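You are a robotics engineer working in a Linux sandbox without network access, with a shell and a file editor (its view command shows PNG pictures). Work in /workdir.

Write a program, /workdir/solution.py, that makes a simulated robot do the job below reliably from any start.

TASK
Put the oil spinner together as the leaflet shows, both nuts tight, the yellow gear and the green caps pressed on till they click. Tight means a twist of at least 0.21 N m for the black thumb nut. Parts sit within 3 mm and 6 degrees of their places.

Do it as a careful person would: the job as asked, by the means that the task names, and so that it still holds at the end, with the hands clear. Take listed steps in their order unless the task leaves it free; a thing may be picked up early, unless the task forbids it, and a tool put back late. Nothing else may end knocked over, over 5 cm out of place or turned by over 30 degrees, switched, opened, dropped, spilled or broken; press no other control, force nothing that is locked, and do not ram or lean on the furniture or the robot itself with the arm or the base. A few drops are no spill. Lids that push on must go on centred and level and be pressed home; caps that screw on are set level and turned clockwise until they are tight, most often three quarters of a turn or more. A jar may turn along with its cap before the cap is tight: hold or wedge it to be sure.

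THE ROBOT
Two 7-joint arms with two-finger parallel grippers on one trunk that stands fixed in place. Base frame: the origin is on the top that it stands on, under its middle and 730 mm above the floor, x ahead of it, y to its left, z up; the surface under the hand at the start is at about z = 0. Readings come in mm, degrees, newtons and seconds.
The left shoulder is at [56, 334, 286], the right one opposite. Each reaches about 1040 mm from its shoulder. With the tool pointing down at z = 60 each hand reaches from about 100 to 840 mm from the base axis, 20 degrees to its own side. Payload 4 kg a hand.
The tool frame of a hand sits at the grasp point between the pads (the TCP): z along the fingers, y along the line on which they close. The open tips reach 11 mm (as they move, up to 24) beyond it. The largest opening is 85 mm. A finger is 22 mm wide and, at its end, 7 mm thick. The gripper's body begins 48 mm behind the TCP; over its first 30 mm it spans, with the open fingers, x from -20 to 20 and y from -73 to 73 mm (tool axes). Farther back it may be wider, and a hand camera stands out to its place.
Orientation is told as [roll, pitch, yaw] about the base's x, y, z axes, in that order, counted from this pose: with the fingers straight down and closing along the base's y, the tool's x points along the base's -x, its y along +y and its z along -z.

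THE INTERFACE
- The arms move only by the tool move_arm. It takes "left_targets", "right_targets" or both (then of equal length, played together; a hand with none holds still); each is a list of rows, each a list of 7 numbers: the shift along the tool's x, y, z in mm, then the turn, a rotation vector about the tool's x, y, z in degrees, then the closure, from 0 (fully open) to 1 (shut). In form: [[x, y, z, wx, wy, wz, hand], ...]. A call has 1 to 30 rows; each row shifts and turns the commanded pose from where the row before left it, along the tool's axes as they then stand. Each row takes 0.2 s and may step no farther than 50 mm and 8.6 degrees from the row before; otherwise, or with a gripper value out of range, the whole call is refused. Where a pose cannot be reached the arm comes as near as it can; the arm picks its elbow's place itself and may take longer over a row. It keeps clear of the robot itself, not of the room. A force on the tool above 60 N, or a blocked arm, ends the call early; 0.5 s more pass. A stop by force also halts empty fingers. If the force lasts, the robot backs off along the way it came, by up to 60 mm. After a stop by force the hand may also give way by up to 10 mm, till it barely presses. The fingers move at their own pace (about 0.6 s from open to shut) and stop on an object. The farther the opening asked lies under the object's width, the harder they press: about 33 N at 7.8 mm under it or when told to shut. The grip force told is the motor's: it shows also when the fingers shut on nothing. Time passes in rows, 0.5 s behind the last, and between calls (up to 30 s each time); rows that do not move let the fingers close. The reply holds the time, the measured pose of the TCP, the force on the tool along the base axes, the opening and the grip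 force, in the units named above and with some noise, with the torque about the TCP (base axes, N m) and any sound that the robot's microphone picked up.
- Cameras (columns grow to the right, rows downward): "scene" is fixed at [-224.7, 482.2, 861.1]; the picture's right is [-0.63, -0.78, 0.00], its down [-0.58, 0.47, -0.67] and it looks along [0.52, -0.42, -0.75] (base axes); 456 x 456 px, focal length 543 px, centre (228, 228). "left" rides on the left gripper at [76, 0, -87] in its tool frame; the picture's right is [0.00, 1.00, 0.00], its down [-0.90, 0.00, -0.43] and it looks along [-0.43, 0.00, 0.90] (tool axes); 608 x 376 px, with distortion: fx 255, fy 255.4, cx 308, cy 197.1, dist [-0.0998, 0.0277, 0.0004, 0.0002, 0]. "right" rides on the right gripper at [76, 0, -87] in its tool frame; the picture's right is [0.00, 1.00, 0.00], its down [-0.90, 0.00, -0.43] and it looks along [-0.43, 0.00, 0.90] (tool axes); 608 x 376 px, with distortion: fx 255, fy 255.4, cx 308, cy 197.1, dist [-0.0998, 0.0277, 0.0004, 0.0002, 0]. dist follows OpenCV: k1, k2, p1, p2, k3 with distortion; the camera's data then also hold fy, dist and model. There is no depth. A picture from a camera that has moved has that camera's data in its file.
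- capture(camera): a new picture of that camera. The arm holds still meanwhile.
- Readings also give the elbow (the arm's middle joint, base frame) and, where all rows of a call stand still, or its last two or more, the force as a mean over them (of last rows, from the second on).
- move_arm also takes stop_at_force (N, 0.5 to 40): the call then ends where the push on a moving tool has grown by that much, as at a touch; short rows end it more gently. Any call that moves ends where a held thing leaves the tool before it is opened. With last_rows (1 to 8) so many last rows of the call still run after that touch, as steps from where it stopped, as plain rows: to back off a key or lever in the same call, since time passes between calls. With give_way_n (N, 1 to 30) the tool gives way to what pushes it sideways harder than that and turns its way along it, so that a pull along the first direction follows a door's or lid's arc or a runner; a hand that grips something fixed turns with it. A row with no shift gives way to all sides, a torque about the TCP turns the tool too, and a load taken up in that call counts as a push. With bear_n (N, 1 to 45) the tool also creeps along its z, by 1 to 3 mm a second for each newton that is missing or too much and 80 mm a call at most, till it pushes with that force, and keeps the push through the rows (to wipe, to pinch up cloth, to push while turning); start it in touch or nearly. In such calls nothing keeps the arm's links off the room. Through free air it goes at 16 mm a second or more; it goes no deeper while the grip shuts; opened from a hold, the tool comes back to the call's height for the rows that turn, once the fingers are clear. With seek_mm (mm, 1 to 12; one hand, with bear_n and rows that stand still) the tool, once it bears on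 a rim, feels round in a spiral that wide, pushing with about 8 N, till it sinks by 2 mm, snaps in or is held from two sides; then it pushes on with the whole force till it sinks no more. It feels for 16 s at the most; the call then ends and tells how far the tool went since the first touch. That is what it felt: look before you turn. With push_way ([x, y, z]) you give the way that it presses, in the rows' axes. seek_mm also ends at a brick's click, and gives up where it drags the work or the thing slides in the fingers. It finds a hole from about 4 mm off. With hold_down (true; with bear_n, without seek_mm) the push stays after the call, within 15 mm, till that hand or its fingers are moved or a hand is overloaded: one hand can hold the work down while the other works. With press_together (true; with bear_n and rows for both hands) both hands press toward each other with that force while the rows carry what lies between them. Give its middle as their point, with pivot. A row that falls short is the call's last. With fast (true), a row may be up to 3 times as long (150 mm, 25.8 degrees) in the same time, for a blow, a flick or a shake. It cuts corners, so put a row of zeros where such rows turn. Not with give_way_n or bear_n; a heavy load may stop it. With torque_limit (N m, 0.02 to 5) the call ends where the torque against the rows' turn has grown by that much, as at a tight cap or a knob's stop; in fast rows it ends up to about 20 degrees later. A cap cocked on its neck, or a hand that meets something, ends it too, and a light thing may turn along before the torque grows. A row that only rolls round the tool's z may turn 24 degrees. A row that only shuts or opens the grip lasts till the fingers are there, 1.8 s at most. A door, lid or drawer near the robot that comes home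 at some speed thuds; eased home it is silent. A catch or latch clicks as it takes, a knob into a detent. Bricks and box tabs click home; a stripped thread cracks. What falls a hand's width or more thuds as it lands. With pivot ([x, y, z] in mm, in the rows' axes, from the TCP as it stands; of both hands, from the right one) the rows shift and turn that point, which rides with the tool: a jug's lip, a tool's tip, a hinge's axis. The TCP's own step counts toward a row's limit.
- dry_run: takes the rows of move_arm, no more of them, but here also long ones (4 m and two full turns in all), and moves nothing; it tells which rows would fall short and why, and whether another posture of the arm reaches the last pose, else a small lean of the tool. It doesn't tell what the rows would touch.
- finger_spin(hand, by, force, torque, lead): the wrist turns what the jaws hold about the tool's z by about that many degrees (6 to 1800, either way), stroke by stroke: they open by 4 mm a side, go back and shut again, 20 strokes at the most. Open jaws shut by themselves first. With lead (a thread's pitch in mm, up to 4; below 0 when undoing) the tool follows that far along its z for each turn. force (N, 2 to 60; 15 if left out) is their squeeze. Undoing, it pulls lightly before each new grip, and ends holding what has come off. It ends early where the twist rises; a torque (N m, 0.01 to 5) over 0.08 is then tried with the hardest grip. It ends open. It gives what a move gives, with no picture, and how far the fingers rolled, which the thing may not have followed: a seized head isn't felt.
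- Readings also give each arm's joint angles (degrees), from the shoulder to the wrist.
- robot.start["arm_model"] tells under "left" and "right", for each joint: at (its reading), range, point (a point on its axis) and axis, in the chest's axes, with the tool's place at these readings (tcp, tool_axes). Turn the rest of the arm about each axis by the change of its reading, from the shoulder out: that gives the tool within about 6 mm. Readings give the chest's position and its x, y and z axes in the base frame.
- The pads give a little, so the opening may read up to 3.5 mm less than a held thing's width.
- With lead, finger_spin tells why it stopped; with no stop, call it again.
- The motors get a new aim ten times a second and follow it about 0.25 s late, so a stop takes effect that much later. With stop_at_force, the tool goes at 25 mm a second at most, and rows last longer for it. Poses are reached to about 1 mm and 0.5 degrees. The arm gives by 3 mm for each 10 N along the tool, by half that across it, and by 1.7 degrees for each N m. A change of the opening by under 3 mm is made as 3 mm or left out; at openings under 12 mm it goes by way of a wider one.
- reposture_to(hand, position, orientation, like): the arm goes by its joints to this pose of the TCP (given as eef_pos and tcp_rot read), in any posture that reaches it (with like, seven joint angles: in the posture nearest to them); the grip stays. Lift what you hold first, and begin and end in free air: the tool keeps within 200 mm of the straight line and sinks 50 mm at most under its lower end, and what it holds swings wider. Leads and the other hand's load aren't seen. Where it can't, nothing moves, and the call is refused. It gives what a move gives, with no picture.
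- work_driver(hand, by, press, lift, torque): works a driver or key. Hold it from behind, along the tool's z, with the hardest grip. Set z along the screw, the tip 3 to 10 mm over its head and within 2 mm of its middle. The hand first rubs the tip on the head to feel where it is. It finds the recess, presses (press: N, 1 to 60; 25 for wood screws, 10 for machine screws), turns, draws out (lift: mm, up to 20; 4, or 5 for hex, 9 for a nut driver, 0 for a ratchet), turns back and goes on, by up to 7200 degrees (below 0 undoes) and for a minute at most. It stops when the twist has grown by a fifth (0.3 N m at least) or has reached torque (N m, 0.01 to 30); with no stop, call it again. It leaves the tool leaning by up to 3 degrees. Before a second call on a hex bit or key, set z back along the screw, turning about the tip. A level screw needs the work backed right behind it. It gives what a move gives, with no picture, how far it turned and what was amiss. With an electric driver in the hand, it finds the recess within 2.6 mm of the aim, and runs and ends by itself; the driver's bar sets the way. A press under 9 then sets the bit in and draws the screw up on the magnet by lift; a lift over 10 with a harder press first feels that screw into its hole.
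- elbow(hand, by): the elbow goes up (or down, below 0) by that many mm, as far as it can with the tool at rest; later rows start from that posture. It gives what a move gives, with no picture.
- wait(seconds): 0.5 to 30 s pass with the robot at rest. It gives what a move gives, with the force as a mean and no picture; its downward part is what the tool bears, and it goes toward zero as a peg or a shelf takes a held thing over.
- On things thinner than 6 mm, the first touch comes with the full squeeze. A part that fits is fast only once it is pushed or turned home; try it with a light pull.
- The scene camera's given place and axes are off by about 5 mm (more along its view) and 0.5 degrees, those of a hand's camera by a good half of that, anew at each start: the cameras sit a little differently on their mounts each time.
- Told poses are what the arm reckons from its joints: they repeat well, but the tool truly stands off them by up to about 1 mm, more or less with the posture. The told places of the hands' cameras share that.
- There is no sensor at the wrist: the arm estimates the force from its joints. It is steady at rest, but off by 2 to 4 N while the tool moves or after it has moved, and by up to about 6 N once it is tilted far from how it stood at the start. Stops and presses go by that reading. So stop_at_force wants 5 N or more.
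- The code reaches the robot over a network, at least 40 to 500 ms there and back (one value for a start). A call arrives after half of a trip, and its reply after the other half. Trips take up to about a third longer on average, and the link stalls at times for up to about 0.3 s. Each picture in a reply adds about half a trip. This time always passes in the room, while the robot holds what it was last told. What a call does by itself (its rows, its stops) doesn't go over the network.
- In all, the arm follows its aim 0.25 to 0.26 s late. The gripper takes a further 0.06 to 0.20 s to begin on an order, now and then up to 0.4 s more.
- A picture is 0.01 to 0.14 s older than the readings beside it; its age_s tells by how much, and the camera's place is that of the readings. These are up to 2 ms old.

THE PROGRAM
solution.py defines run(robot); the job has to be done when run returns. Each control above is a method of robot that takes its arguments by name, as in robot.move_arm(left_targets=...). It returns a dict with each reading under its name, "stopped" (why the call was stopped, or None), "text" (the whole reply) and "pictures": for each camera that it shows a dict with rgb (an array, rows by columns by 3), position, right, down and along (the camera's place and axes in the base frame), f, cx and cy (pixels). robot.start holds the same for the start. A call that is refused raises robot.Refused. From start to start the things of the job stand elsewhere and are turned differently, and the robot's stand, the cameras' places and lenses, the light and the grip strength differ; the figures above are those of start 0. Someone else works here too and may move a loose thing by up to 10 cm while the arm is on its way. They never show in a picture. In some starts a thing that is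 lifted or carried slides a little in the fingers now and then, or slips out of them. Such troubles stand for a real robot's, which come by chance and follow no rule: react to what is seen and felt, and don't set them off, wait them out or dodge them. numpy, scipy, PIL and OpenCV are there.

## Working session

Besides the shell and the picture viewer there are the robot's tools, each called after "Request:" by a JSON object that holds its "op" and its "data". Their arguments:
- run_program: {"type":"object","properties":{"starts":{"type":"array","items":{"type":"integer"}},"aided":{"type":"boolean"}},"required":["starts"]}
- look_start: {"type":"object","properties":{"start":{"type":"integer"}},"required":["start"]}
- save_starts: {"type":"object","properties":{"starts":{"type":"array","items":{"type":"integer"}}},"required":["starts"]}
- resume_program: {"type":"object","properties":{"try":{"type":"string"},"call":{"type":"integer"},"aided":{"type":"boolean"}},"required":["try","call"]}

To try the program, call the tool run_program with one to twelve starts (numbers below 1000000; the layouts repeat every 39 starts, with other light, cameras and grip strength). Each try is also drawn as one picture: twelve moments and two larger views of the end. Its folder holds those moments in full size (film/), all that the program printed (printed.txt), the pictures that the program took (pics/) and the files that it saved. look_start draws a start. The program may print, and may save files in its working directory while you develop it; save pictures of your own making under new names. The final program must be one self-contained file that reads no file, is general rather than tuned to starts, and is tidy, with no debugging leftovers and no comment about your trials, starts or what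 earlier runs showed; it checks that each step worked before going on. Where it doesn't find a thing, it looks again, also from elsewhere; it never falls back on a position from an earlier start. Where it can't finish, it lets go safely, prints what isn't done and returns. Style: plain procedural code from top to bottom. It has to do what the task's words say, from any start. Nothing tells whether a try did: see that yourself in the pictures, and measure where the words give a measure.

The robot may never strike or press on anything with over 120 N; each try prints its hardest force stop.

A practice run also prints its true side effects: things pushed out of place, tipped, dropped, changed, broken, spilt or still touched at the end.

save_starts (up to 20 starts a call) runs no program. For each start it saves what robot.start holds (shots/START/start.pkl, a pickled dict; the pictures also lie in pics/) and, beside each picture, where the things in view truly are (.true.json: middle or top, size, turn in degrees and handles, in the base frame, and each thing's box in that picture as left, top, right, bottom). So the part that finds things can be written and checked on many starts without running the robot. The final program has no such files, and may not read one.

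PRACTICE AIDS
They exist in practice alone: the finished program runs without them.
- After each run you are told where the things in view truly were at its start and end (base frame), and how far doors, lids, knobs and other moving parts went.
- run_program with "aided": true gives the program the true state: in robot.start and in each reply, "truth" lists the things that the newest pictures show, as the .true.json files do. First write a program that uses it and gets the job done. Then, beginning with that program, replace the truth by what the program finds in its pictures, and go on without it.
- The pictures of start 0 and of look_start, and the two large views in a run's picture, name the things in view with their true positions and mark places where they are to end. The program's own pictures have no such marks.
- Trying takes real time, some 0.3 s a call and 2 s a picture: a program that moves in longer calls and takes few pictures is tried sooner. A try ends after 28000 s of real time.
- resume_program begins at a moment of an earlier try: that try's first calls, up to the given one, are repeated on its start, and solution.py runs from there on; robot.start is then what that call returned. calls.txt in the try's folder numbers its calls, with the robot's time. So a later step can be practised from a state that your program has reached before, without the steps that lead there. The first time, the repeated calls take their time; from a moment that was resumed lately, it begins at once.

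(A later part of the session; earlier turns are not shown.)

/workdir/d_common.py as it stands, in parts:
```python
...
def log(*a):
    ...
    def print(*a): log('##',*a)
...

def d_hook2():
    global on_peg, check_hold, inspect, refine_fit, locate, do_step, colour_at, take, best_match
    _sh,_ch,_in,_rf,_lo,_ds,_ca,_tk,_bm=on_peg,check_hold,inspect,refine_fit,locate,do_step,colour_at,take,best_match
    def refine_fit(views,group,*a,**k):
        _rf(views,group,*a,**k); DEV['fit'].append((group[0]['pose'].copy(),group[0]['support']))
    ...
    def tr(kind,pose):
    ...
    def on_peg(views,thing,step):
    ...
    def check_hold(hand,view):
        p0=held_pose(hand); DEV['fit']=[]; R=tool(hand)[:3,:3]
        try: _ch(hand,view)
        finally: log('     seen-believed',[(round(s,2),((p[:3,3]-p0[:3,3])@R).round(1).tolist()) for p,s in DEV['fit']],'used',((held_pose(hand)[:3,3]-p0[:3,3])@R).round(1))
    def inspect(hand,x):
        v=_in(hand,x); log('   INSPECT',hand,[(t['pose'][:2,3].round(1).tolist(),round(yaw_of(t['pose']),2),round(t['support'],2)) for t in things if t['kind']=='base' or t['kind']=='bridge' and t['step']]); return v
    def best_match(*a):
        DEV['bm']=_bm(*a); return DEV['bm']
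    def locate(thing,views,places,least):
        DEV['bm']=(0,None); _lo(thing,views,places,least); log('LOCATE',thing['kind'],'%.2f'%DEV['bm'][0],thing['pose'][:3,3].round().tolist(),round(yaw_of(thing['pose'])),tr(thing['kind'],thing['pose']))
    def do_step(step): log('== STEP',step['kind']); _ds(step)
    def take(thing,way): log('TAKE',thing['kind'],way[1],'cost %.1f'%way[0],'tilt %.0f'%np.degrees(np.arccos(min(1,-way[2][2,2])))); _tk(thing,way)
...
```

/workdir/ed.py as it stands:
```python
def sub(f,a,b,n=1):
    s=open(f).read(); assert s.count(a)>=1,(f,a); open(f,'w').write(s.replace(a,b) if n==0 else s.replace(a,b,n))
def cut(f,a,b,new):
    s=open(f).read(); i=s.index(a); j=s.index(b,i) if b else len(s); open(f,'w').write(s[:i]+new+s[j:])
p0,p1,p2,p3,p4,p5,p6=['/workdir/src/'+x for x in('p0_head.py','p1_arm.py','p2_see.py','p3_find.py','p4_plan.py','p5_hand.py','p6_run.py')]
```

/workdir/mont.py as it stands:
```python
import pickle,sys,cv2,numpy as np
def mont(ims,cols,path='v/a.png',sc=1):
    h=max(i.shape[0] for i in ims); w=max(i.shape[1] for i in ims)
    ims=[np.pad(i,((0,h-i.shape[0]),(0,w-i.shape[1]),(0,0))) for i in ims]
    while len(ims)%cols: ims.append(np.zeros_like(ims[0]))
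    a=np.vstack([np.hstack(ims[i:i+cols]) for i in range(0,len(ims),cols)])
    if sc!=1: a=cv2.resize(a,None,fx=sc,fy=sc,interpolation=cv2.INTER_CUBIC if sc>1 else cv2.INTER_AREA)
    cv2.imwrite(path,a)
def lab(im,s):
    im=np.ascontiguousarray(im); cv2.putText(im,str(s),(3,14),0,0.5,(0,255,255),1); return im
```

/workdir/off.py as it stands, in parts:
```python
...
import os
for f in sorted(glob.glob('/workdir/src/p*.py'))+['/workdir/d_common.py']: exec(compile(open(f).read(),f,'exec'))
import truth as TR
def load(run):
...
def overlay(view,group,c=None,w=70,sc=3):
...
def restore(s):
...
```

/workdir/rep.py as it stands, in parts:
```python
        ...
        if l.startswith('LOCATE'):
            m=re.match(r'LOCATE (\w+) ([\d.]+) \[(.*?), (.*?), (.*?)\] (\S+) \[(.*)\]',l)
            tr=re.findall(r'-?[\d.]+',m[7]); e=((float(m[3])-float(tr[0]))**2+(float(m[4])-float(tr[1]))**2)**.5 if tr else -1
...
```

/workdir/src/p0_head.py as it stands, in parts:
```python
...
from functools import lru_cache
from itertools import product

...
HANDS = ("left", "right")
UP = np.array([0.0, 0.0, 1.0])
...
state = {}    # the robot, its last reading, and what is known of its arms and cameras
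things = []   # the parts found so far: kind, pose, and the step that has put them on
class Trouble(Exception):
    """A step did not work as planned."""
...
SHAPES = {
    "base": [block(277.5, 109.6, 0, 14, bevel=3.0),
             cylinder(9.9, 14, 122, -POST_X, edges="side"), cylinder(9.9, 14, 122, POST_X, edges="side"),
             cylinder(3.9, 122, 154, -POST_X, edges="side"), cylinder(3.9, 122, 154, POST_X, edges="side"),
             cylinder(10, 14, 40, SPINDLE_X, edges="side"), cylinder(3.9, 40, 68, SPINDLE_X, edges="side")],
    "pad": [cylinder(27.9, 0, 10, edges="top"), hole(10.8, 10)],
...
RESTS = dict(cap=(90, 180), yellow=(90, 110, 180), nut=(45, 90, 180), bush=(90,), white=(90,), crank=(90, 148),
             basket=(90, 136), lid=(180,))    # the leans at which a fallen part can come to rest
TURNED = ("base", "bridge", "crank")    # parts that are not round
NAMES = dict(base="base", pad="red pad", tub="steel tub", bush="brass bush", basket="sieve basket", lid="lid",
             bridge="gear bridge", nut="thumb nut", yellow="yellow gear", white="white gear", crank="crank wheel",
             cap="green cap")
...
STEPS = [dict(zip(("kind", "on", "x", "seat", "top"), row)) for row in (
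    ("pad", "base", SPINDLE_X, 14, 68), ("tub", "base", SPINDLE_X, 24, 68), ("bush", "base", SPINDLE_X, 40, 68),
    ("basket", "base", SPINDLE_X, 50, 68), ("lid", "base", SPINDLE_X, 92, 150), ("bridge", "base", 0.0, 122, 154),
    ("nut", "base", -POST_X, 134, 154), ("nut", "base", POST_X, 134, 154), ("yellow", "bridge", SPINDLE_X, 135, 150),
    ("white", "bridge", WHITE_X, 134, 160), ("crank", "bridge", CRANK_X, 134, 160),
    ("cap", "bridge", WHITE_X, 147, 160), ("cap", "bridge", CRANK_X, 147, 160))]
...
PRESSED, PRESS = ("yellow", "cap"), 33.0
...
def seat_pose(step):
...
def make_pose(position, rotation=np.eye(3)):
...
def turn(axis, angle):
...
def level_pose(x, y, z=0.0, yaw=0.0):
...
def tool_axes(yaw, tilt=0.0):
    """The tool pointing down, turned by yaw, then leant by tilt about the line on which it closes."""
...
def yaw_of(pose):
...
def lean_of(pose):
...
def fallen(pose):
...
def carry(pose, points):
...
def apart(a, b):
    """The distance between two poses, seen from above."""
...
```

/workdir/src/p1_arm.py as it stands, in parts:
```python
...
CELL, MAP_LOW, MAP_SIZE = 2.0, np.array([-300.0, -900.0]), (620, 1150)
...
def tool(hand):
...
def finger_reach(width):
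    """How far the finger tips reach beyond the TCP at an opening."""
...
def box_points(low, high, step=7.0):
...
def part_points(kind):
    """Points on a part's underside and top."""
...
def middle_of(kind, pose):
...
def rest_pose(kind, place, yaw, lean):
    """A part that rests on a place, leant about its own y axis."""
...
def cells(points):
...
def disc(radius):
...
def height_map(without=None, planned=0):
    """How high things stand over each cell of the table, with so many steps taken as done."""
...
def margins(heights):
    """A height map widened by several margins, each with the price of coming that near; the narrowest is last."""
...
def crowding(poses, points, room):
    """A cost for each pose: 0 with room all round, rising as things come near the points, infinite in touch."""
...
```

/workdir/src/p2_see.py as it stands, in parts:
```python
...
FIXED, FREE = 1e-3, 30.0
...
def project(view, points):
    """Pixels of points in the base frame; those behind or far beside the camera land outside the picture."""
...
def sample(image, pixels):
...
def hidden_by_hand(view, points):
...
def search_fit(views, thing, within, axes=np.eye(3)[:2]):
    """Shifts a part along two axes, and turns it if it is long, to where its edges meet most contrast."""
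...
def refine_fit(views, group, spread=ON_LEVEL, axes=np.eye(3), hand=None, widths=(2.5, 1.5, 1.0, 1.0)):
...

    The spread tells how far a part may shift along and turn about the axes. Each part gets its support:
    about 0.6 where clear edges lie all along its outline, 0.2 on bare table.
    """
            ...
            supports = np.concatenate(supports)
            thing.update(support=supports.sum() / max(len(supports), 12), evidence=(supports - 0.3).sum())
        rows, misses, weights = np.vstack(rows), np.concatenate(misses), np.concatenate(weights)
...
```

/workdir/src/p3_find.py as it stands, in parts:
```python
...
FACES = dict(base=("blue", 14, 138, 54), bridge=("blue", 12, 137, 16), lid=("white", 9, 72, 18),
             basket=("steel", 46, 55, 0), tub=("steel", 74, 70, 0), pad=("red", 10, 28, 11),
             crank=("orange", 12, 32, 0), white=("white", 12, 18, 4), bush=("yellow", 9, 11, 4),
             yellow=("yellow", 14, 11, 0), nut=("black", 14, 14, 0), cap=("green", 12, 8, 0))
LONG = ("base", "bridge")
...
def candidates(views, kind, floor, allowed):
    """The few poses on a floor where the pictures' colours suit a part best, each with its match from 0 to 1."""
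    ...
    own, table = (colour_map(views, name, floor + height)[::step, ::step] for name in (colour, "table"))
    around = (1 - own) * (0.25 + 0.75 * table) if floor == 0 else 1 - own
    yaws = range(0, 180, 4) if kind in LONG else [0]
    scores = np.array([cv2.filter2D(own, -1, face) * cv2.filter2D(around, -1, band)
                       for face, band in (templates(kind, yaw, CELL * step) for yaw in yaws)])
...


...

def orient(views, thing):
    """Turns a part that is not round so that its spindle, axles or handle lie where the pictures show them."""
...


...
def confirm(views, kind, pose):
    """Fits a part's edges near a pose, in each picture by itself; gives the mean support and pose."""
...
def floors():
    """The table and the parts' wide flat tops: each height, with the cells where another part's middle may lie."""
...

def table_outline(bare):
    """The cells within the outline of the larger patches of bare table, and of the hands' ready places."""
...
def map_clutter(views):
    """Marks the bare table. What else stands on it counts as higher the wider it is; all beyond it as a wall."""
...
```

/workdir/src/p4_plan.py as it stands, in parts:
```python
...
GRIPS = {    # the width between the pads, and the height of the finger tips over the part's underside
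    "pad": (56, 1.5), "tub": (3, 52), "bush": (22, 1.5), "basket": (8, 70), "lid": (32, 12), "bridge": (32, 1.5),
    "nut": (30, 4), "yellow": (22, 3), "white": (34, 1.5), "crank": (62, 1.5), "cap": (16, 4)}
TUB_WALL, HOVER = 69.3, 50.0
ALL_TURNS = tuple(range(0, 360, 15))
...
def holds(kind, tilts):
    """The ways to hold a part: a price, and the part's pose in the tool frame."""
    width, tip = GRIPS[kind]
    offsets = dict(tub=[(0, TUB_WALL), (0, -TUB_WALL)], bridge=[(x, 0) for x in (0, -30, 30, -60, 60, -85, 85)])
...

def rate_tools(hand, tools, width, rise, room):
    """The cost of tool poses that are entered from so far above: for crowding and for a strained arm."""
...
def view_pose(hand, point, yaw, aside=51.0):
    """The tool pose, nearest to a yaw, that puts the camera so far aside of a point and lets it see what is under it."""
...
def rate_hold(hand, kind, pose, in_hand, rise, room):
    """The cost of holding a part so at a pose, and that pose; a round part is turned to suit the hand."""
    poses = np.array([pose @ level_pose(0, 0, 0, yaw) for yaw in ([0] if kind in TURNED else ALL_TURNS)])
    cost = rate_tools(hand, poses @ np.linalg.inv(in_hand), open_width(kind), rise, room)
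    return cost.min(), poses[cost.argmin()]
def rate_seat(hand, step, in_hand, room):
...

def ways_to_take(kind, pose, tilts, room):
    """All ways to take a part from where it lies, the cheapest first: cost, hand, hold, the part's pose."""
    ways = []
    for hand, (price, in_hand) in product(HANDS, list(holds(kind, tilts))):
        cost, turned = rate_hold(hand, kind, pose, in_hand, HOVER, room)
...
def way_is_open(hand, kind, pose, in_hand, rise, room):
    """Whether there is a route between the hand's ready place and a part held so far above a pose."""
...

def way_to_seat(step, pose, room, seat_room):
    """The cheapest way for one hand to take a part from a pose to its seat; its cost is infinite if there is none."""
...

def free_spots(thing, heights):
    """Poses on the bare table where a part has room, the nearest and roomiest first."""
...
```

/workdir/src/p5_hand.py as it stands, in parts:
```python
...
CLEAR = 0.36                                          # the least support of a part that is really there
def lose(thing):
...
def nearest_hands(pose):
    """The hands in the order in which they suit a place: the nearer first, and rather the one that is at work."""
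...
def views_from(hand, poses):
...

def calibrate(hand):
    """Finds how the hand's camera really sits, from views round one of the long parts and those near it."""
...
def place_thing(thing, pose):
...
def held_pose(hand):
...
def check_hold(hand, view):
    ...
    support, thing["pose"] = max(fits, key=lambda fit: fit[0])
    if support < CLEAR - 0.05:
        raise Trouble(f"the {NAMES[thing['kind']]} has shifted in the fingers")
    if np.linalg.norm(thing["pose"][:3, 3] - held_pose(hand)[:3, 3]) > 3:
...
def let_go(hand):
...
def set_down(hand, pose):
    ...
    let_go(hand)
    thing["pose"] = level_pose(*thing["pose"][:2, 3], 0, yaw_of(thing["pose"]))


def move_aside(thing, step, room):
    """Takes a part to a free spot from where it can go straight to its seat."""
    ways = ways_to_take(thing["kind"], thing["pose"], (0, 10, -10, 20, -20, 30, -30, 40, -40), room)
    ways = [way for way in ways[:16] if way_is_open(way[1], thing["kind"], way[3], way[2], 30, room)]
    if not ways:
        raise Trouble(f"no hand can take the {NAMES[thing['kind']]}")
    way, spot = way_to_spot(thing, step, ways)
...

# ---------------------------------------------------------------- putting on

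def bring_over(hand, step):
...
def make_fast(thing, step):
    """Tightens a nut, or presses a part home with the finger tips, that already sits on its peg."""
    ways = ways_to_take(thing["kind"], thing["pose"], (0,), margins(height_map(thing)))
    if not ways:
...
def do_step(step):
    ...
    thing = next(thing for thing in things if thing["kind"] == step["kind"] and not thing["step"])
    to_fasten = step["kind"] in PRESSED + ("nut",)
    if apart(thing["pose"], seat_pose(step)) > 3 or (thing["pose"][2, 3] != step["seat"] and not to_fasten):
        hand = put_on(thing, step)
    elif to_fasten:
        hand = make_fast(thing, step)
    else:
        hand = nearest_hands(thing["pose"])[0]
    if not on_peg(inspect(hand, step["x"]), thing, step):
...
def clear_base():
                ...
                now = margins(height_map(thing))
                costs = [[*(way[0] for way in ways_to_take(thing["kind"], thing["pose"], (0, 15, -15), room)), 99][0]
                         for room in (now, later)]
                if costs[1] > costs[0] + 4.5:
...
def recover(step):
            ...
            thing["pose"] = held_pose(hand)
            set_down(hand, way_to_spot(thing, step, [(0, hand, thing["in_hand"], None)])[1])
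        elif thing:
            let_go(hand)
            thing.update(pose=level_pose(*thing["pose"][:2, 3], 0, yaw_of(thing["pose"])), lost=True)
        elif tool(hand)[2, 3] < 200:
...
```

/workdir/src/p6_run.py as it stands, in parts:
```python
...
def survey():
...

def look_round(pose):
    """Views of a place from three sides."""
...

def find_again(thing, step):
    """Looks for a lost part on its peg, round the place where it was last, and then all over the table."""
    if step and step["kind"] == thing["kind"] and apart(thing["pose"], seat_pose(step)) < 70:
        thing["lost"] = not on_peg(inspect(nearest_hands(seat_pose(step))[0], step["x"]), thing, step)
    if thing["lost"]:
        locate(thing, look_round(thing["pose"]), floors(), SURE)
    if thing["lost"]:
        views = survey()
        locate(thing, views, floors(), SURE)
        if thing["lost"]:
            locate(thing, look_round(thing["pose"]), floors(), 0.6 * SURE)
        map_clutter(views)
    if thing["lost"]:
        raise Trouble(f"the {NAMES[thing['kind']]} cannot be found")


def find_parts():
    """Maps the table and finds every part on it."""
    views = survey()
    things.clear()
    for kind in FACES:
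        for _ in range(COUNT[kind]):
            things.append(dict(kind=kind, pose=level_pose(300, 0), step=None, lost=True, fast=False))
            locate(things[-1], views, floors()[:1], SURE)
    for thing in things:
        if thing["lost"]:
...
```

View /workdir/v/a.png

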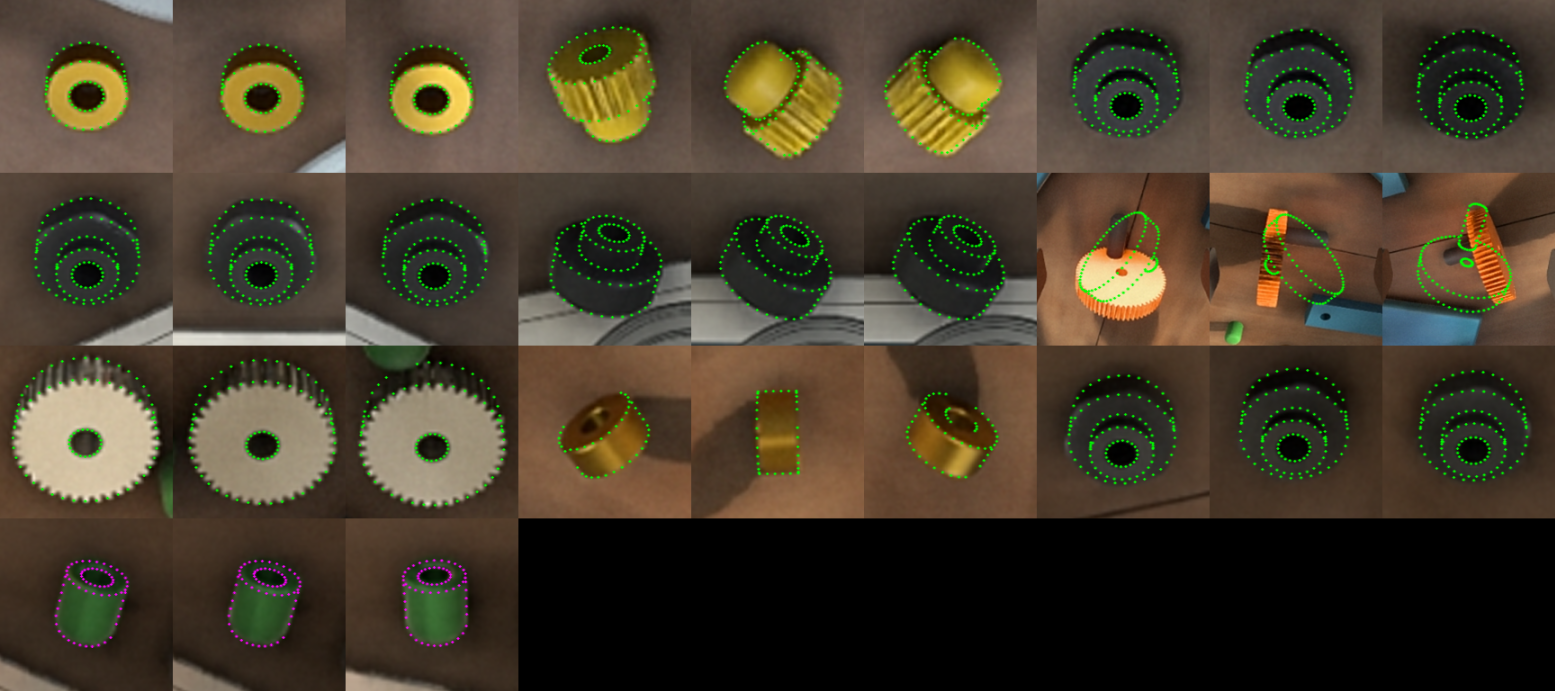

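```bash
cd /workdir && python3 - <<'P'
from ed import *
sub(p2,'evidence=(supports - 0.3).sum()','evidence=(supports - 0.43).sum()')
sub(p2,'''about 0.6 where clear edges lie all along its outline, 0.2 on bare table.''','''about 0.6 where clear edges lie all along its outline, 0.2 on bare table; its evidence also grows with their length.''')
# ---- p3
sub(p3,'''    around = (1 - own) * (0.25 + 0.75 * table) if floor == 0 else 1 - own
''','''    around = (1 - own) * (0.25 + 0.75 * table) if floor == 0 else 1 - own
    own = np.maximum(own, 0.3 * (1 - table)) if floor == 0 else own
''')
sub(p3,'''def orient(''','''def has_its_colour(views, thing):
    """Whether a part's colour shows where its body should be; steel and the clear lid have none of their own."""
    kind = thing["kind"]
    if kind in ("tub", "basket", "lid", "base"):
        return True
    body = SHAPES[kind][0]
    radius = body.get("r") or body["half"][1]
    points = [turn("z", angle) @ [0.7 * radius, 0, (body["z0"] + body["z1"]) / 2] for angle in range(0, 360, 20)]
    return colour_at(views, FACES[kind][0], thing["pose"], points) > 0.2


def orient(''')
cut(p3,'def best_match','def table_outline','''def matches(views, kind, places):
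    """The likely poses of a part on some floors, the best first, each with a score from 0 to 1."""
    found = [(match, pose, allowed) for floor, allowed in places for match, pose in candidates(views, kind, floor, allowed)]
    scored = []
    for match, pose, allowed in sorted(found, key=lambda entry: -entry[0])[:5]:
        support, fitted = confirm(views, kind, pose)
        edges = np.clip((support - 0.25) / 0.35, 0, 1) * allowed[cells(fitted[:3, 3])]
        scored.append((match * max(edges, 0.3), fitted if edges > 0.3 else make_pose(pose[:3, 3], fitted[:3, :3])))
    return sorted(scored, key=lambda entry: -entry[0])


def how_it_lies(views, kind, pose):
    """Fits a part to close views of a place: upright, fallen over, or propped on something."""
    def fit(start, spread):
        trial = dict(kind=kind, pose=start, trial=True)
        search_fit(views, trial, 8)
        refine_fit(views, [trial], spread, widths=(3, 2, 1.5, 1, 1))
        return trial

    def rests(leans):
        return [rest_pose(kind, pose[:3, 3], yaw, lean) for lean in leans for yaw in range(0, 360, 30 if lean < 180 else 360)]

    resting, propped = np.array([FREE, FREE, 1, FIXED, FIXED, FREE]), np.array([FREE, FREE, 6, 8, 8, FREE])
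    best = max((fit(start, resting) for start in [pose] + rests(RESTS.get(kind, ()))), key=lambda trial: trial["evidence"])
    if best["support"] < 0.55 and kind != "base":
        starts = [best["pose"]] + ([] if kind in TURNED else rests((15, 35)))
        loose = max((fit(start, propped) for start in starts), key=lambda trial: trial["evidence"])
        best = loose if loose["support"] > best["support"] + 0.08 else best
    found = best["pose"]
    if not fallen(found):
        height = pose[2, 3] if abs(found[2, 3] - pose[2, 3]) < 3 else found[2, 3]
        best["pose"] = level_pose(*found[:2, 3], height, yaw_of(found))
    elif kind not in TURNED:
        downhill = np.degrees(np.arctan2(found[1, 2], found[0, 2]))
        best["pose"] = make_pose(found[:3, 3], turn("z", downhill) @ turn("y", lean_of(found)))
    return best


''')
# ---- p4
cut(p4,'GRIPS = ','TUB_WALL','''GRIPS = {    # the width between the pads; the heights over the part's underside of the finger tips and of the held band's top
    "pad": (56, 1.5, 10), "tub": (3, 52, 74), "bush": (22, 1.5, 10), "basket": (8, 70, 100), "lid": (32, 12, 26),
    "bridge": (32, 1.5, 12), "nut": (30, 4, 16), "yellow": (22, 3, 11.5), "white": (34, 1.5, 12),
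    "crank": (62, 1.5, 12), "cap": (16, 4, 14)}
''')
sub(p4,'width, tip = GRIPS[kind]','width, tip, _ = GRIPS[kind]')
sub(p4,'''def rate_tools(''','''def turning_holds(kind, lean, goal):
    """The holds that bring a part from one lean to another; each covers as much of it as the floor allows."""
    if lean < 40:
        for (price, in_hand), spin in product(holds(kind, (0, 12, -12)), [0] if kind in TURNED else [0, 180]):
            yield price, in_hand @ level_pose(0, 0, 0, spin)
        return
    width, low, high = GRIPS[kind]
    band, tips = np.linspace(low, high, 12)[:, None] * UP, box_points((-12, 0, low - 12), (12, 0, high + 12), 0.7)
    rests = [rest_pose(kind, 0 * UP, 0, angle) for angle in (lean, goal)]
    for yaw, tilt in product((0, 180), range(-40, 61, 10)):
        axes, after = turn("y", -lean) @ tool_axes(yaw, tilt), tilt + (lean - goal) * (1 if yaw else -1)
        clear = np.min([carry(rest, tips + x * axes[:, 0])[:, 2] for rest in rests for x in (-11, 11)], 0) > 1.3
        on_pad = (band - tips[:, None]) @ axes
        cover = clear * np.clip(np.minimum(11 - abs(on_pad[..., 0]), -on_pad[..., 2]), 0, 4).mean(1)
        if -42 < after < 62 and cover.max() > 0.3:
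            price = 2 / cover.max() + (abs(tilt) + abs(after)) / 20
            yield price, np.linalg.inv(make_pose(tips[cover.argmax()] - finger_reach(width) * axes[:, 2], axes))


def rate_tools(''')
sub(p4,'''    poses = np.array([pose @ level_pose(0, 0, 0, yaw) for yaw in ([0] if kind in TURNED else ALL_TURNS)])
''','''    spins = ALL_TURNS if kind not in TURNED and abs(pose[2, 2]) > 0.99 else [0]
    poses = np.array([pose @ level_pose(0, 0, 0, spin) for spin in spins])
''')
sub(p4,'''def ways_to_take(kind, pose, tilts, room):
    """All ways to take a part from where it lies, the cheapest first: cost, hand, hold, the part's pose."""
    ways = []
    for hand, (price, in_hand) in product(HANDS, list(holds(kind, tilts))):''','''def ways_to_take(kind, pose, choices, room):
    """The ways to take a part with some holds, the cheapest first: cost, hand, hold, the part's pose."""
    ways = []
    for hand, (price, in_hand) in product(HANDS, choices):''')
sub(p4,'ways_to_take(kind, pose, tilts, room):\n        if cost','ways_to_take(kind, pose, holds(kind, tilts), room):\n        if cost')
sub(p4,'''def way_to_seat(''','''def open_ways(kind, pose, choices, room):
    """The cheapest few ways to take a part that a route leads to."""
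    ways = (way for way in ways_to_take(kind, pose, choices, room) if way_is_open(way[1], kind, way[3], way[2], 30, room))
    return list(islice(ways, 12))


def way_to_seat(''')
sub(p0,'from itertools import product','from itertools import islice, product')
cut(p4,'def free_spots','', '''def free_spots(thing, lean, heights):
    """Poses on the bare table where a part has room at a lean, the nearest and roomiest first."""
    blocked = np.maximum(heights, np.where(state["table"], 0, 5)).astype(np.float32)
    clearance = cv2.distanceTransform((blocked == 0).astype(np.uint8), cv2.DIST_L2, 5) * CELL
    spots = np.argwhere(clearance[::12, ::12] > 30) * 12 * CELL + MAP_LOW
    yaws = range(0, 360, 30) if thing["kind"] in TURNED or lean % 180 else [0]
    poses = np.array([level_pose(x, y, 0, yaw) for (x, y), yaw in product(spots, yaws)]).reshape(-1, 4, 4)
    rest = rest_pose(thing["kind"], 0 * UP, 0, lean)
    outline = carry(rest, part_points(thing["kind"])[::3]) * [1, 1, 0] + 0.5 * UP
    cost = 3 * crowding(poses, outline, margins(cv2.dilate(blocked, disc(8))))
    cost += np.linalg.norm(poses[:, :2, 3] - thing["pose"][:2, 3], axis=1) / 150
    cost += (200 if fallen(thing["pose"]) else 60) / clearance[cells(poses[:, :3, 3])]
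    return poses[np.argsort(cost)[:np.isfinite(cost).sum()]] @ rest


def way_to_spot(thing, step, ways, lean=0):
    """One of the ways to hold a part, and a free spot where it can be set down so at a lean and be taken well later."""
    kind, heights = thing["kind"], height_map(thing, len(STEPS))
    room, best, tried = margins(heights), (np.inf, None, None), 0
    seat_room = margins(height_map(thing, STEPS.index(step)))
    takers = [hand for hand in HANDS
              if any(np.isfinite(rate_seat(hand, step, in_hand, seat_room)[0]) for _, in_hand in holds(kind, (0, 8, -8)))]
    turning = list(turning_holds(kind, lean, max(lean - 90, 0)))
    for spot in free_spots(thing, lean, heights):
        reach = {hand: np.linalg.norm(spot[:2, 3] - state[hand]["shoulder"][:2]) for hand in HANDS}
        if not any(280 < reach[hand] < 680 for hand in (takers if takers and not lean else HANDS)):
            continue
        for way in ways:
            put, pose = rate_hold(way[1], kind, spot, way[2], HOVER, room)
            if np.isfinite(put) and way_is_open(way[1], kind, pose, way[2], 25, room):
                later = ways_to_take(kind, pose, turning, room) if lean else [way_to_seat(step, spot, room, seat_room)]
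                total = way[0] - ways[0][0] + put + min([50] + [cost for cost, *_ in later]) + 0.1 * tried
                best = (total, way, pose) if total < best[0] else best
                tried += 1
                break
        if best[0] < 5 + 7 * bool(lean) + 0.3 * tried or tried > 30:
            break
    if best[1] is None:
        raise Trouble(f"there is no free spot for the {NAMES[kind]}")
    return best[1:]
''')
# ---- p5
sub(p5,'''def calibrate(''','''def look_round(pose, heights):
    """Views of a place from three sides, or from as many as a hand can, from the lowest height that allows them."""
    best = HANDS[0], []
    for height, hand in product(heights, nearest_hands(pose)):
        poses = [view_pose(hand, np.append(pose[:2, 3], height), yaw_of(tool(hand)) + yaw, 100) for yaw in (0, 120, 240)]
        sides = {round(yaw_of(view) / 60) % 6: view for view in poses if view is not None}
        best = (hand, list(sides.values())) if len(sides) > len(best[1]) else best
        if len(sides) == 3:
            break
    return best


def calibrate(''')
sub(p5,'''def inspect(''','''def examine(thing):
    """Looks from close by how a part lies at about its place; it stays lost if it is not there."""
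    kind, pose = thing["kind"], thing["pose"]
    top = carry(pose, part_points(kind))[:, 2].max()
    hand, poses = look_round(pose, [top + 60, top + 130, max(top + 180, 280)])
    thing["lost"] = True
    if poses:
        if kind not in LONG:
            calibrate(hand)
        views = views_from(hand, poses)
        fit = how_it_lies(views, kind, pose)
        if fit["support"] > CLEAR + 0.06 * (kind not in LONG) and has_its_colour(views, fit):
            place_thing(thing, fit["pose"])
            thing["lost"] = False


def inspect(''')
sub(p5,'''    if support < CLEAR - 0.05:
        raise Trouble(f"the {NAMES[thing['kind']]} has shifted''','''    if support < CLEAR or not has_its_colour([view], thing):
        raise Trouble(f"the {NAMES[thing['kind']]} has shifted''')
sub(p5,'''    thing["pose"] = level_pose(*thing["pose"][:2, 3], 0, yaw_of(thing["pose"]))


def move_aside''','''    thing["pose"] = level_pose(*(middle_of(thing["kind"], pose) if fallen(pose) else pose[:3, 3])[:2], 0, yaw_of(pose))


def move_aside''')
cut(p5,'''    ways = ways_to_take(thing["kind"], thing["pose"], (0, 10,''','''    if not ways:
        raise Trouble(f"no hand can take''','''    ways = open_ways(thing["kind"], thing["pose"], holds(thing["kind"], (0, 10, -10, 20, -20, 30, -30, 40, -40)), room)
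''')
sub(p5,'''# ---------------------------------------------------------------- putting on
''','''def stand_up(thing, step):
    """Turns a fallen part upright, or onto its side if it is upside down; where there is no room, lays it elsewhere."""
    kind, lean, room = thing["kind"], lean_of(thing["pose"]), margins(height_map(thing))
    for goal in [0] + [90] * (lean >= 40) + [180] * (lean > 170):
        ways = open_ways(kind, thing["pose"], list(turning_holds(kind, lean, goal)), room)
        if ways:
            break
    else:
        raise Trouble(f"no hand can take the fallen {NAMES[kind]}")
    way, spot = way_to_spot(thing, step, ways, goal)
    calibrate(way[1])
    take(thing, way)
    set_down(way[1], spot)
    examine(thing)
    if thing["lost"]:
        lose(thing)


# ---------------------------------------------------------------- putting on
''')
sub(p5,'ways_to_take(thing["kind"], thing["pose"], (0,), margins','ways_to_take(thing["kind"], thing["pose"], holds(thing["kind"], (0,)), margins')
sub(p5,'''    to_fasten = step["kind"] in PRESSED + ("nut",)
''','''    to_fasten = step["kind"] in PRESSED + ("nut",)
    for _ in range(4):
        if fallen(thing["pose"]):
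            stand_up(thing, step)
    if fallen(thing["pose"]):
        raise Trouble(f"the {NAMES[step['kind']]} does not stay upright")
''')
sub(p5,'''                costs = [[*(way[0] for way in ways_to_take(thing["kind"], thing["pose"], (0, 15, -15), room)), 99][0]
                         for room in (now, later)]''','''                choices = list(holds(thing["kind"], (0, 15, -15)))
                costs = [min([99] + [way[0] for way in open_ways(thing["kind"], thing["pose"], choices, room)])
                         for room in (now, later)]''')
sub(p5,'''            set_down(hand, way_to_spot(thing, step, [(0, hand, thing["in_hand"], None)])[1])
        elif thing:
            let_go(hand)
            thing.update(pose=level_pose(*thing["pose"][:2, 3], 0, yaw_of(thing["pose"])), lost=True)''','''            lean = 90 * round(lean_of(thing["pose"]) / 90)
            set_down(hand, way_to_spot(thing, step, [(0, hand, thing["in_hand"], None)], lean)[1])
            thing["lost"] = True
        elif thing:
            let_go(hand)
            thing.update(pose=level_pose(*thing["pose"][:2, 3], 0, yaw_of(thing["pose"])), lost=True)''')
# ---- p6
cut(p6,'def look_round','def find_parts','''def find_again(thing, step):
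    """Looks for a lost part on its peg, round the place where it was last, and then all over the table."""
    if step and step["kind"] == thing["kind"] and apart(thing["pose"], seat_pose(step)) < 70:
        thing["lost"] = not on_peg(inspect(nearest_hands(seat_pose(step))[0], step["x"]), thing, step)
    last = thing["pose"]
    for everywhere in (False, True):
        if not thing["lost"]:
            return
        views = survey() if everywhere else views_from(*look_round(last, [SURVEY_HEIGHT - 25]))
        for score, pose in matches(views, thing["kind"], floors())[:3] if views else []:
            if thing["kind"] == "base" and any(part["step"] for part in things) and pose[:2, 0] @ last[:2, 0] < 0:
                pose = pose @ level_pose(0, 0, 0, 180)
            if thing["lost"] and score > (0.04 if everywhere else 0.1):
                place_thing(thing, pose)
                examine(thing)
        if thing["lost"]:
            place_thing(thing, last)
        if everywhere:
            map_clutter(views)
    if thing["lost"]:
        raise Trouble(f"the {NAMES[thing['kind']]} cannot be found")


''')
sub(p6,'''            things.append(dict(kind=kind, pose=level_pose(300, 0), step=None, lost=True, fast=False))
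            locate(things[-1], views, floors()[:1], SURE)
''','''            score, pose = (matches(views, kind, floors()[:1]) + [(0.0, level_pose(300, 0))])[0]
            things.append(dict(kind=kind, pose=pose, step=None, lost=score < SURE, fast=False))
''')
# dev hooks
f='d_common.py'
cut(f,'def d_hook2','    def refine_fit','''def d_hook2():
    global on_peg, check_hold, inspect, refine_fit, do_step, colour_at, take, matches, how_it_lies, set_down
    _sh,_ch,_in,_rf,_ds,_ca,_tk,_bm,_hl,_sd=on_peg,check_hold,inspect,refine_fit,do_step,colour_at,take,matches,how_it_lies,set_down
''')
cut(f,'    def best_match','    def do_step','''    def matches(views,kind,places):
        m=_bm(views,kind,places); s,p=(m+[(0,np.eye(4))])[0]
        log('LOCATE',kind,'%.2f'%s,p[:3,3].round().tolist(),round(yaw_of(p)),tr(kind,p),[round(float(x[0]),2) for x in m[1:3]]); return m
    def how_it_lies(views,kind,pose):
        b=_hl(views,kind,pose); DEV['col']=-1; has_its_colour(views,b)
        log('## LIES',kind,len(views),'lean %.0f sup %.2f ev %.0f col %.2f'%(lean_of(b['pose']),b['support'],b['evidence'],DEV['col']),b['pose'][:3,3].round().tolist(),tr(kind,b['pose'])); return b
    def set_down(hand,pose): log('PUT',pose[:3,3].round().tolist(),'lean %.0f'%lean_of(pose)); _sd(hand,pose)
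''')
sub(f,"'used',((held_pose(hand)[:3,3]-p0[:3,3])@R).round(1))","'used',((held_pose(hand)[:3,3]-p0[:3,3])@R).round(1),'col %.2f'%DEV['col'])")
sub(f,"p0=held_pose(hand); DEV['fit']=[];","p0=held_pose(hand); DEV['fit']=[]; DEV['col']=-1;")
sub('rep.py',r'(\S+) \[(.*)\]',r'(\S+) \[(.*)\] \[')
P
cat > t6.py <<'P'
exec(open('off.py').read())
R={}
_ca=colour_at
def colour_at(*a): DEV['c']=_ca(*a); return DEV['c']
for run in sorted(glob.glob('runs/02[23]*')):
  S=load(run); V=[s['view'] for s in S if s['tag']=='views_from' and not s['things']]
  things.clear()
  for n in (2,4,len(V)): map_clutter(V[:n])
  for s in S:
    if s['held'] and s['held'] not in('tub','basket','lid'):
        restore(s); has_its_colour([s['view']],state['held']); R.setdefault(s['held'],[]).append((round(float(DEV['c']),2),run[5:]+':%d'%s['n']))
for k in R: print(k,len(R[k]),sorted(R[k])[:5])
P
python3 t6.py
```

```text
bridge 23 [(0.52, '023_start5:113'), (0.55, '022_start0:358'), (0.62, '023_start9:333'), (0.65, '023_start8:366'), (0.66, '023_start5:424')]
pad 19 [(0.34, '023_start9:136'), (0.55, '023_start3:208'), (0.74, '022_start3:169'), (0.75, '023_start5:193'), (0.75, '023_start6:99')]
bush 21 [(0.0, '023_start3:279'), (0.01, '022_start3:243'), (0.26, '023_start6:206'), (0.27, '023_start5:308'), (0.3, '023_start8:221')]
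nut 38 [(0.53, '023_start3:449'), (0.57, '022_start3:411'), (0.6, '022_start3:444'), (0.65, '023_start3:485'), (0.77, '023_start5:463')]
yellow 18 [(0.02, '023_start9:479'), (0.06, '023_start6:479'), (0.08, '023_start3:540'), (0.09, '023_start6:477'), (0.13, '022_start1:454')]
white 17 [(0.49, '023_start6:515'), (0.52, '023_start5:585'), (0.54, '023_start6:534'), (0.61, '023_start9:517'), (0.75, '023_start8:563')]
crank 18 [(0.2, '023_start3:615'), (0.21, '022_start3:572'), (0.36, '023_start6:582'), (0.38, '023_start5:618'), (0.42, '023_start9:575')]
cap 38 [(0.03, '023_start5:688'), (0.05, '023_start5:654'), (0.08, '023_start6:720'), (0.1, '022_start1:595'), (0.11, '023_start6:651')]
```

```bash
cd /workdir && cat > t6.py <<'P'
exec(open('off.py').read())
R=[]
_ca=colour_at
def colour_at(views,colour,pose,points):
    DEV['c']=_ca(views,colour,pose,points); v=views[0]; P=carry(pose,points); px=project(v,P)[~hidden_by_hand(v,P)][None]
    DEV['t']=(px.shape[1],np.median(sample(v['rgb'],px)[0],0).round(),np.median(sample(v['tints'],px)[0],0).round(2)) if px.size else 0
    return DEV['c']
ims=[]
for run in sorted(glob.glob('runs/02[23]*')):
  S=load(run); V=[s['view'] for s in S if s['tag']=='views_from' and not s['things']]
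  things.clear()
  for n in (2,4,len(V)): map_clutter(V[:n])
  for s in S:
    if s['held'] and s['held'] not in('tub','basket','lid'):
        restore(s); has_its_colour([s['view']],state['held'])
        if DEV['c']<0.3: print(s['held'],run[5:],s['n'],'%.2f'%DEV['c'],DEV['t']); ims.append(lab(overlay(s['view'],[],c=np.array([308,220]),w=50,sc=2),s['n']))
mont(ims,8)
P
python3 t6.py
```

```text
yellow 022_start0 472 0.30 (18, array([141., 127.,  26.], dtype=float32), array([-0.42, -0.06,  1.27], dtype=float32))
cap 022_start0 586 0.26 (18, array([26., 48., 28.], dtype=float32), array([-0.8 , -0.8 ,  0.36], dtype=float32))
cap 022_start0 589 0.28 (18, array([56., 93., 50.], dtype=float32), array([-0.59, -0.6 ,  0.39], dtype=float32))
cap 022_start0 635 0.25 (18, array([26., 63., 36.], dtype=float32), array([-0.77, -0.86,  0.36], dtype=float32))
cap 022_start0 637 0.28 (18, array([41., 77., 48.], dtype=float32), array([-0.74, -0.85,  0.33], dtype=float32))
yellow 022_start1 454 0.13 (18, array([89., 67.,  7.], dtype=float32), array([-0.69,  0.02,  1.17], dtype=float32))
yellow 022_start1 456 0.23 (18, array([81., 59.,  6.], dtype=float32), array([-0.49,  0.02,  1.33], dtype=float32))
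cap 022_start1 565 0.24 (18, array([27., 46., 24.], dtype=float32), array([-0.66, -0.74,  0.55], dtype=float32))
cap 022_start1 595 0.10 (18, array([17., 30., 15.], dtype=float32), array([-1.11, -0.71,  0.42], dtype=float32))
cap 022_start1 597 0.16 (18, array([20., 37., 13.], dtype=float32), array([-0.98, -0.75,  0.57], dtype=float32))
bush 022_start3 243 0.01 (18, array([51., 36.,  8.], dtype=float32), array([-1.31,  0.23,  0.82], dtype=float32))
yellow 022_start3 499 0.20 (18, array([60., 44.,  3.], dtype=float32), array([-0.78,  0.05,  1.25], dtype=float32))
yellow 022_start3 501 0.24 (18, array([58., 44.,  6.], dtype=float32), array([-0.72,  0.03,  1.11], dtype=float32))
crank 022_start3 572 0.21 (18, array([196.,  95.,  30.], dtype=float32), array([0.17, 0.39, 0.88], dtype=float32))
cap 022_start3 633 0.25 (18, array([38., 74., 43.], dtype=float32), array([-0.63, -0.91,  0.4 ], dtype=float32))
bush 023_start3 279 0.00 (18, array([39., 29.,  6.], dtype=float32), array([-1.36,  0.23,  0.79], dtype=float32))
yellow 023_start3 540 0.08 (18, array([76., 56.,  8.], dtype=float32), array([-0.68,  0.03,  1.28], dtype=float32))
yellow 023_start3 542 0.24 (18, array([64., 49.,  7.], dtype=float32), array([-0.64,  0.02,  1.13], dtype=float32))
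crank 023_start3 615 0.20 (18, array([181.,  88.,  26.], dtype=float32), array([0.16, 0.39, 0.91], dtype=float32))
cap 023_start3 675 0.26 (18, array([38., 74., 43.], dtype=float32), array([-0.66, -0.92,  0.42], dtype=float32))
cap 023_start3 713 0.14 (18, array([14., 31., 16.], dtype=float32), array([-0.93, -0.8 ,  0.39], dtype=float32))
bush 023_start5 308 0.27 (18, array([106.,  74.,  27.], dtype=float32), array([-0.44,  0.08,  0.87], dtype=float32))
yellow 023_start5 539 0.19 (18, array([91., 65.,  6.], dtype=float32), array([-1.06,  0.07,  1.37], dtype=float32))
yellow 023_start5 541 0.28 (18, array([97., 72., 15.], dtype=float32), array([-0.66,  0.03,  1.09], dtype=float32))
cap 023_start5 654 0.05 (18, array([20., 41., 19.], dtype=float32), array([-1.35, -0.75,  0.44], dtype=float32))
cap 023_start5 685 0.16 (18, array([35., 62., 36.], dtype=float32), array([-0.77, -0.84,  0.44], dtype=float32))
cap 023_start5 688 0.03 (18, array([149., 144., 142.], dtype=float32), array([ 0.44, -0.14, -0.07], dtype=float32))
bush 023_start6 206 0.26 (18, array([43., 34.,  6.], dtype=float32), array([-0.63,  0.07,  0.86], dtype=float32))
yellow 023_start6 477 0.09 (18, array([60., 45.,  5.], dtype=float32), array([-0.75,  0.05,  1.15], dtype=float32))
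yellow 023_start6 479 0.06 (18, array([62., 47.,  6.], dtype=float32), array([-0.75, -0.  ,  1.15], dtype=float32))
cap 023_start6 615 0.13 (18, array([13., 32., 15.], dtype=float32), array([-0.92, -0.82,  0.49], dtype=float32))
cap 023_start6 617 0.12 (18, array([21., 43., 21.], dtype=float32), array([-0.88, -0.74,  0.57], dtype=float32))
cap 023_start6 651 0.11 (18, array([10., 23., 11.], dtype=float32), array([-1.07, -0.72,  0.36], dtype=float32))
cap 023_start6 690 0.25 (18, array([12., 26., 12.], dtype=float32), array([-0.92, -0.72,  0.31], dtype=float32))
cap 023_start6 720 0.08 (18, array([10., 21.,  9.], dtype=float32), array([-1.13, -0.65,  0.35], dtype=float32))
cap 023_start6 875 0.24 (18, array([22., 39., 21.], dtype=float32), array([-0.63, -0.7 ,  0.56], dtype=float32))
cap 023_start6 878 0.17 (18, array([31., 57., 33.], dtype=float32), array([-0.78, -0.77,  0.34], dtype=float32))
bush 023_start8 221 0.30 (18, array([105.,  76.,  19.], dtype=float32), array([-0.27,  0.09,  0.94], dtype=float32))
yellow 023_start8 485 0.22 (18, array([78., 59., 10.], dtype=float32), array([-0.9 ,  0.02,  1.2 ], dtype=float32))
cap 023_start8 670 0.16 (18, array([18., 37., 17.], dtype=float32), array([-1.08, -0.73,  0.58], dtype=float32))
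cap 023_start8 672 0.24 (18, array([26., 45., 24.], dtype=float32), array([-0.85, -0.54,  0.48], dtype=float32))
cap 023_start8 705 0.20 (18, array([23., 40., 25.], dtype=float32), array([-0.75, -0.81,  0.4 ], dtype=float32))
cap 023_start8 707 0.24 (18, array([27., 41., 18.], dtype=float32), array([-0.76, -0.55,  0.41], dtype=float32))
yellow 023_start9 479 0.02 (18, array([82., 54.,  4.], dtype=float32), array([-0.94,  0.08,  1.18], dtype=float32))
cap 023_start9 608 0.12 (18, array([19., 31., 15.], dtype=float32), array([-1.26, -0.79,  0.42], dtype=float32))
```

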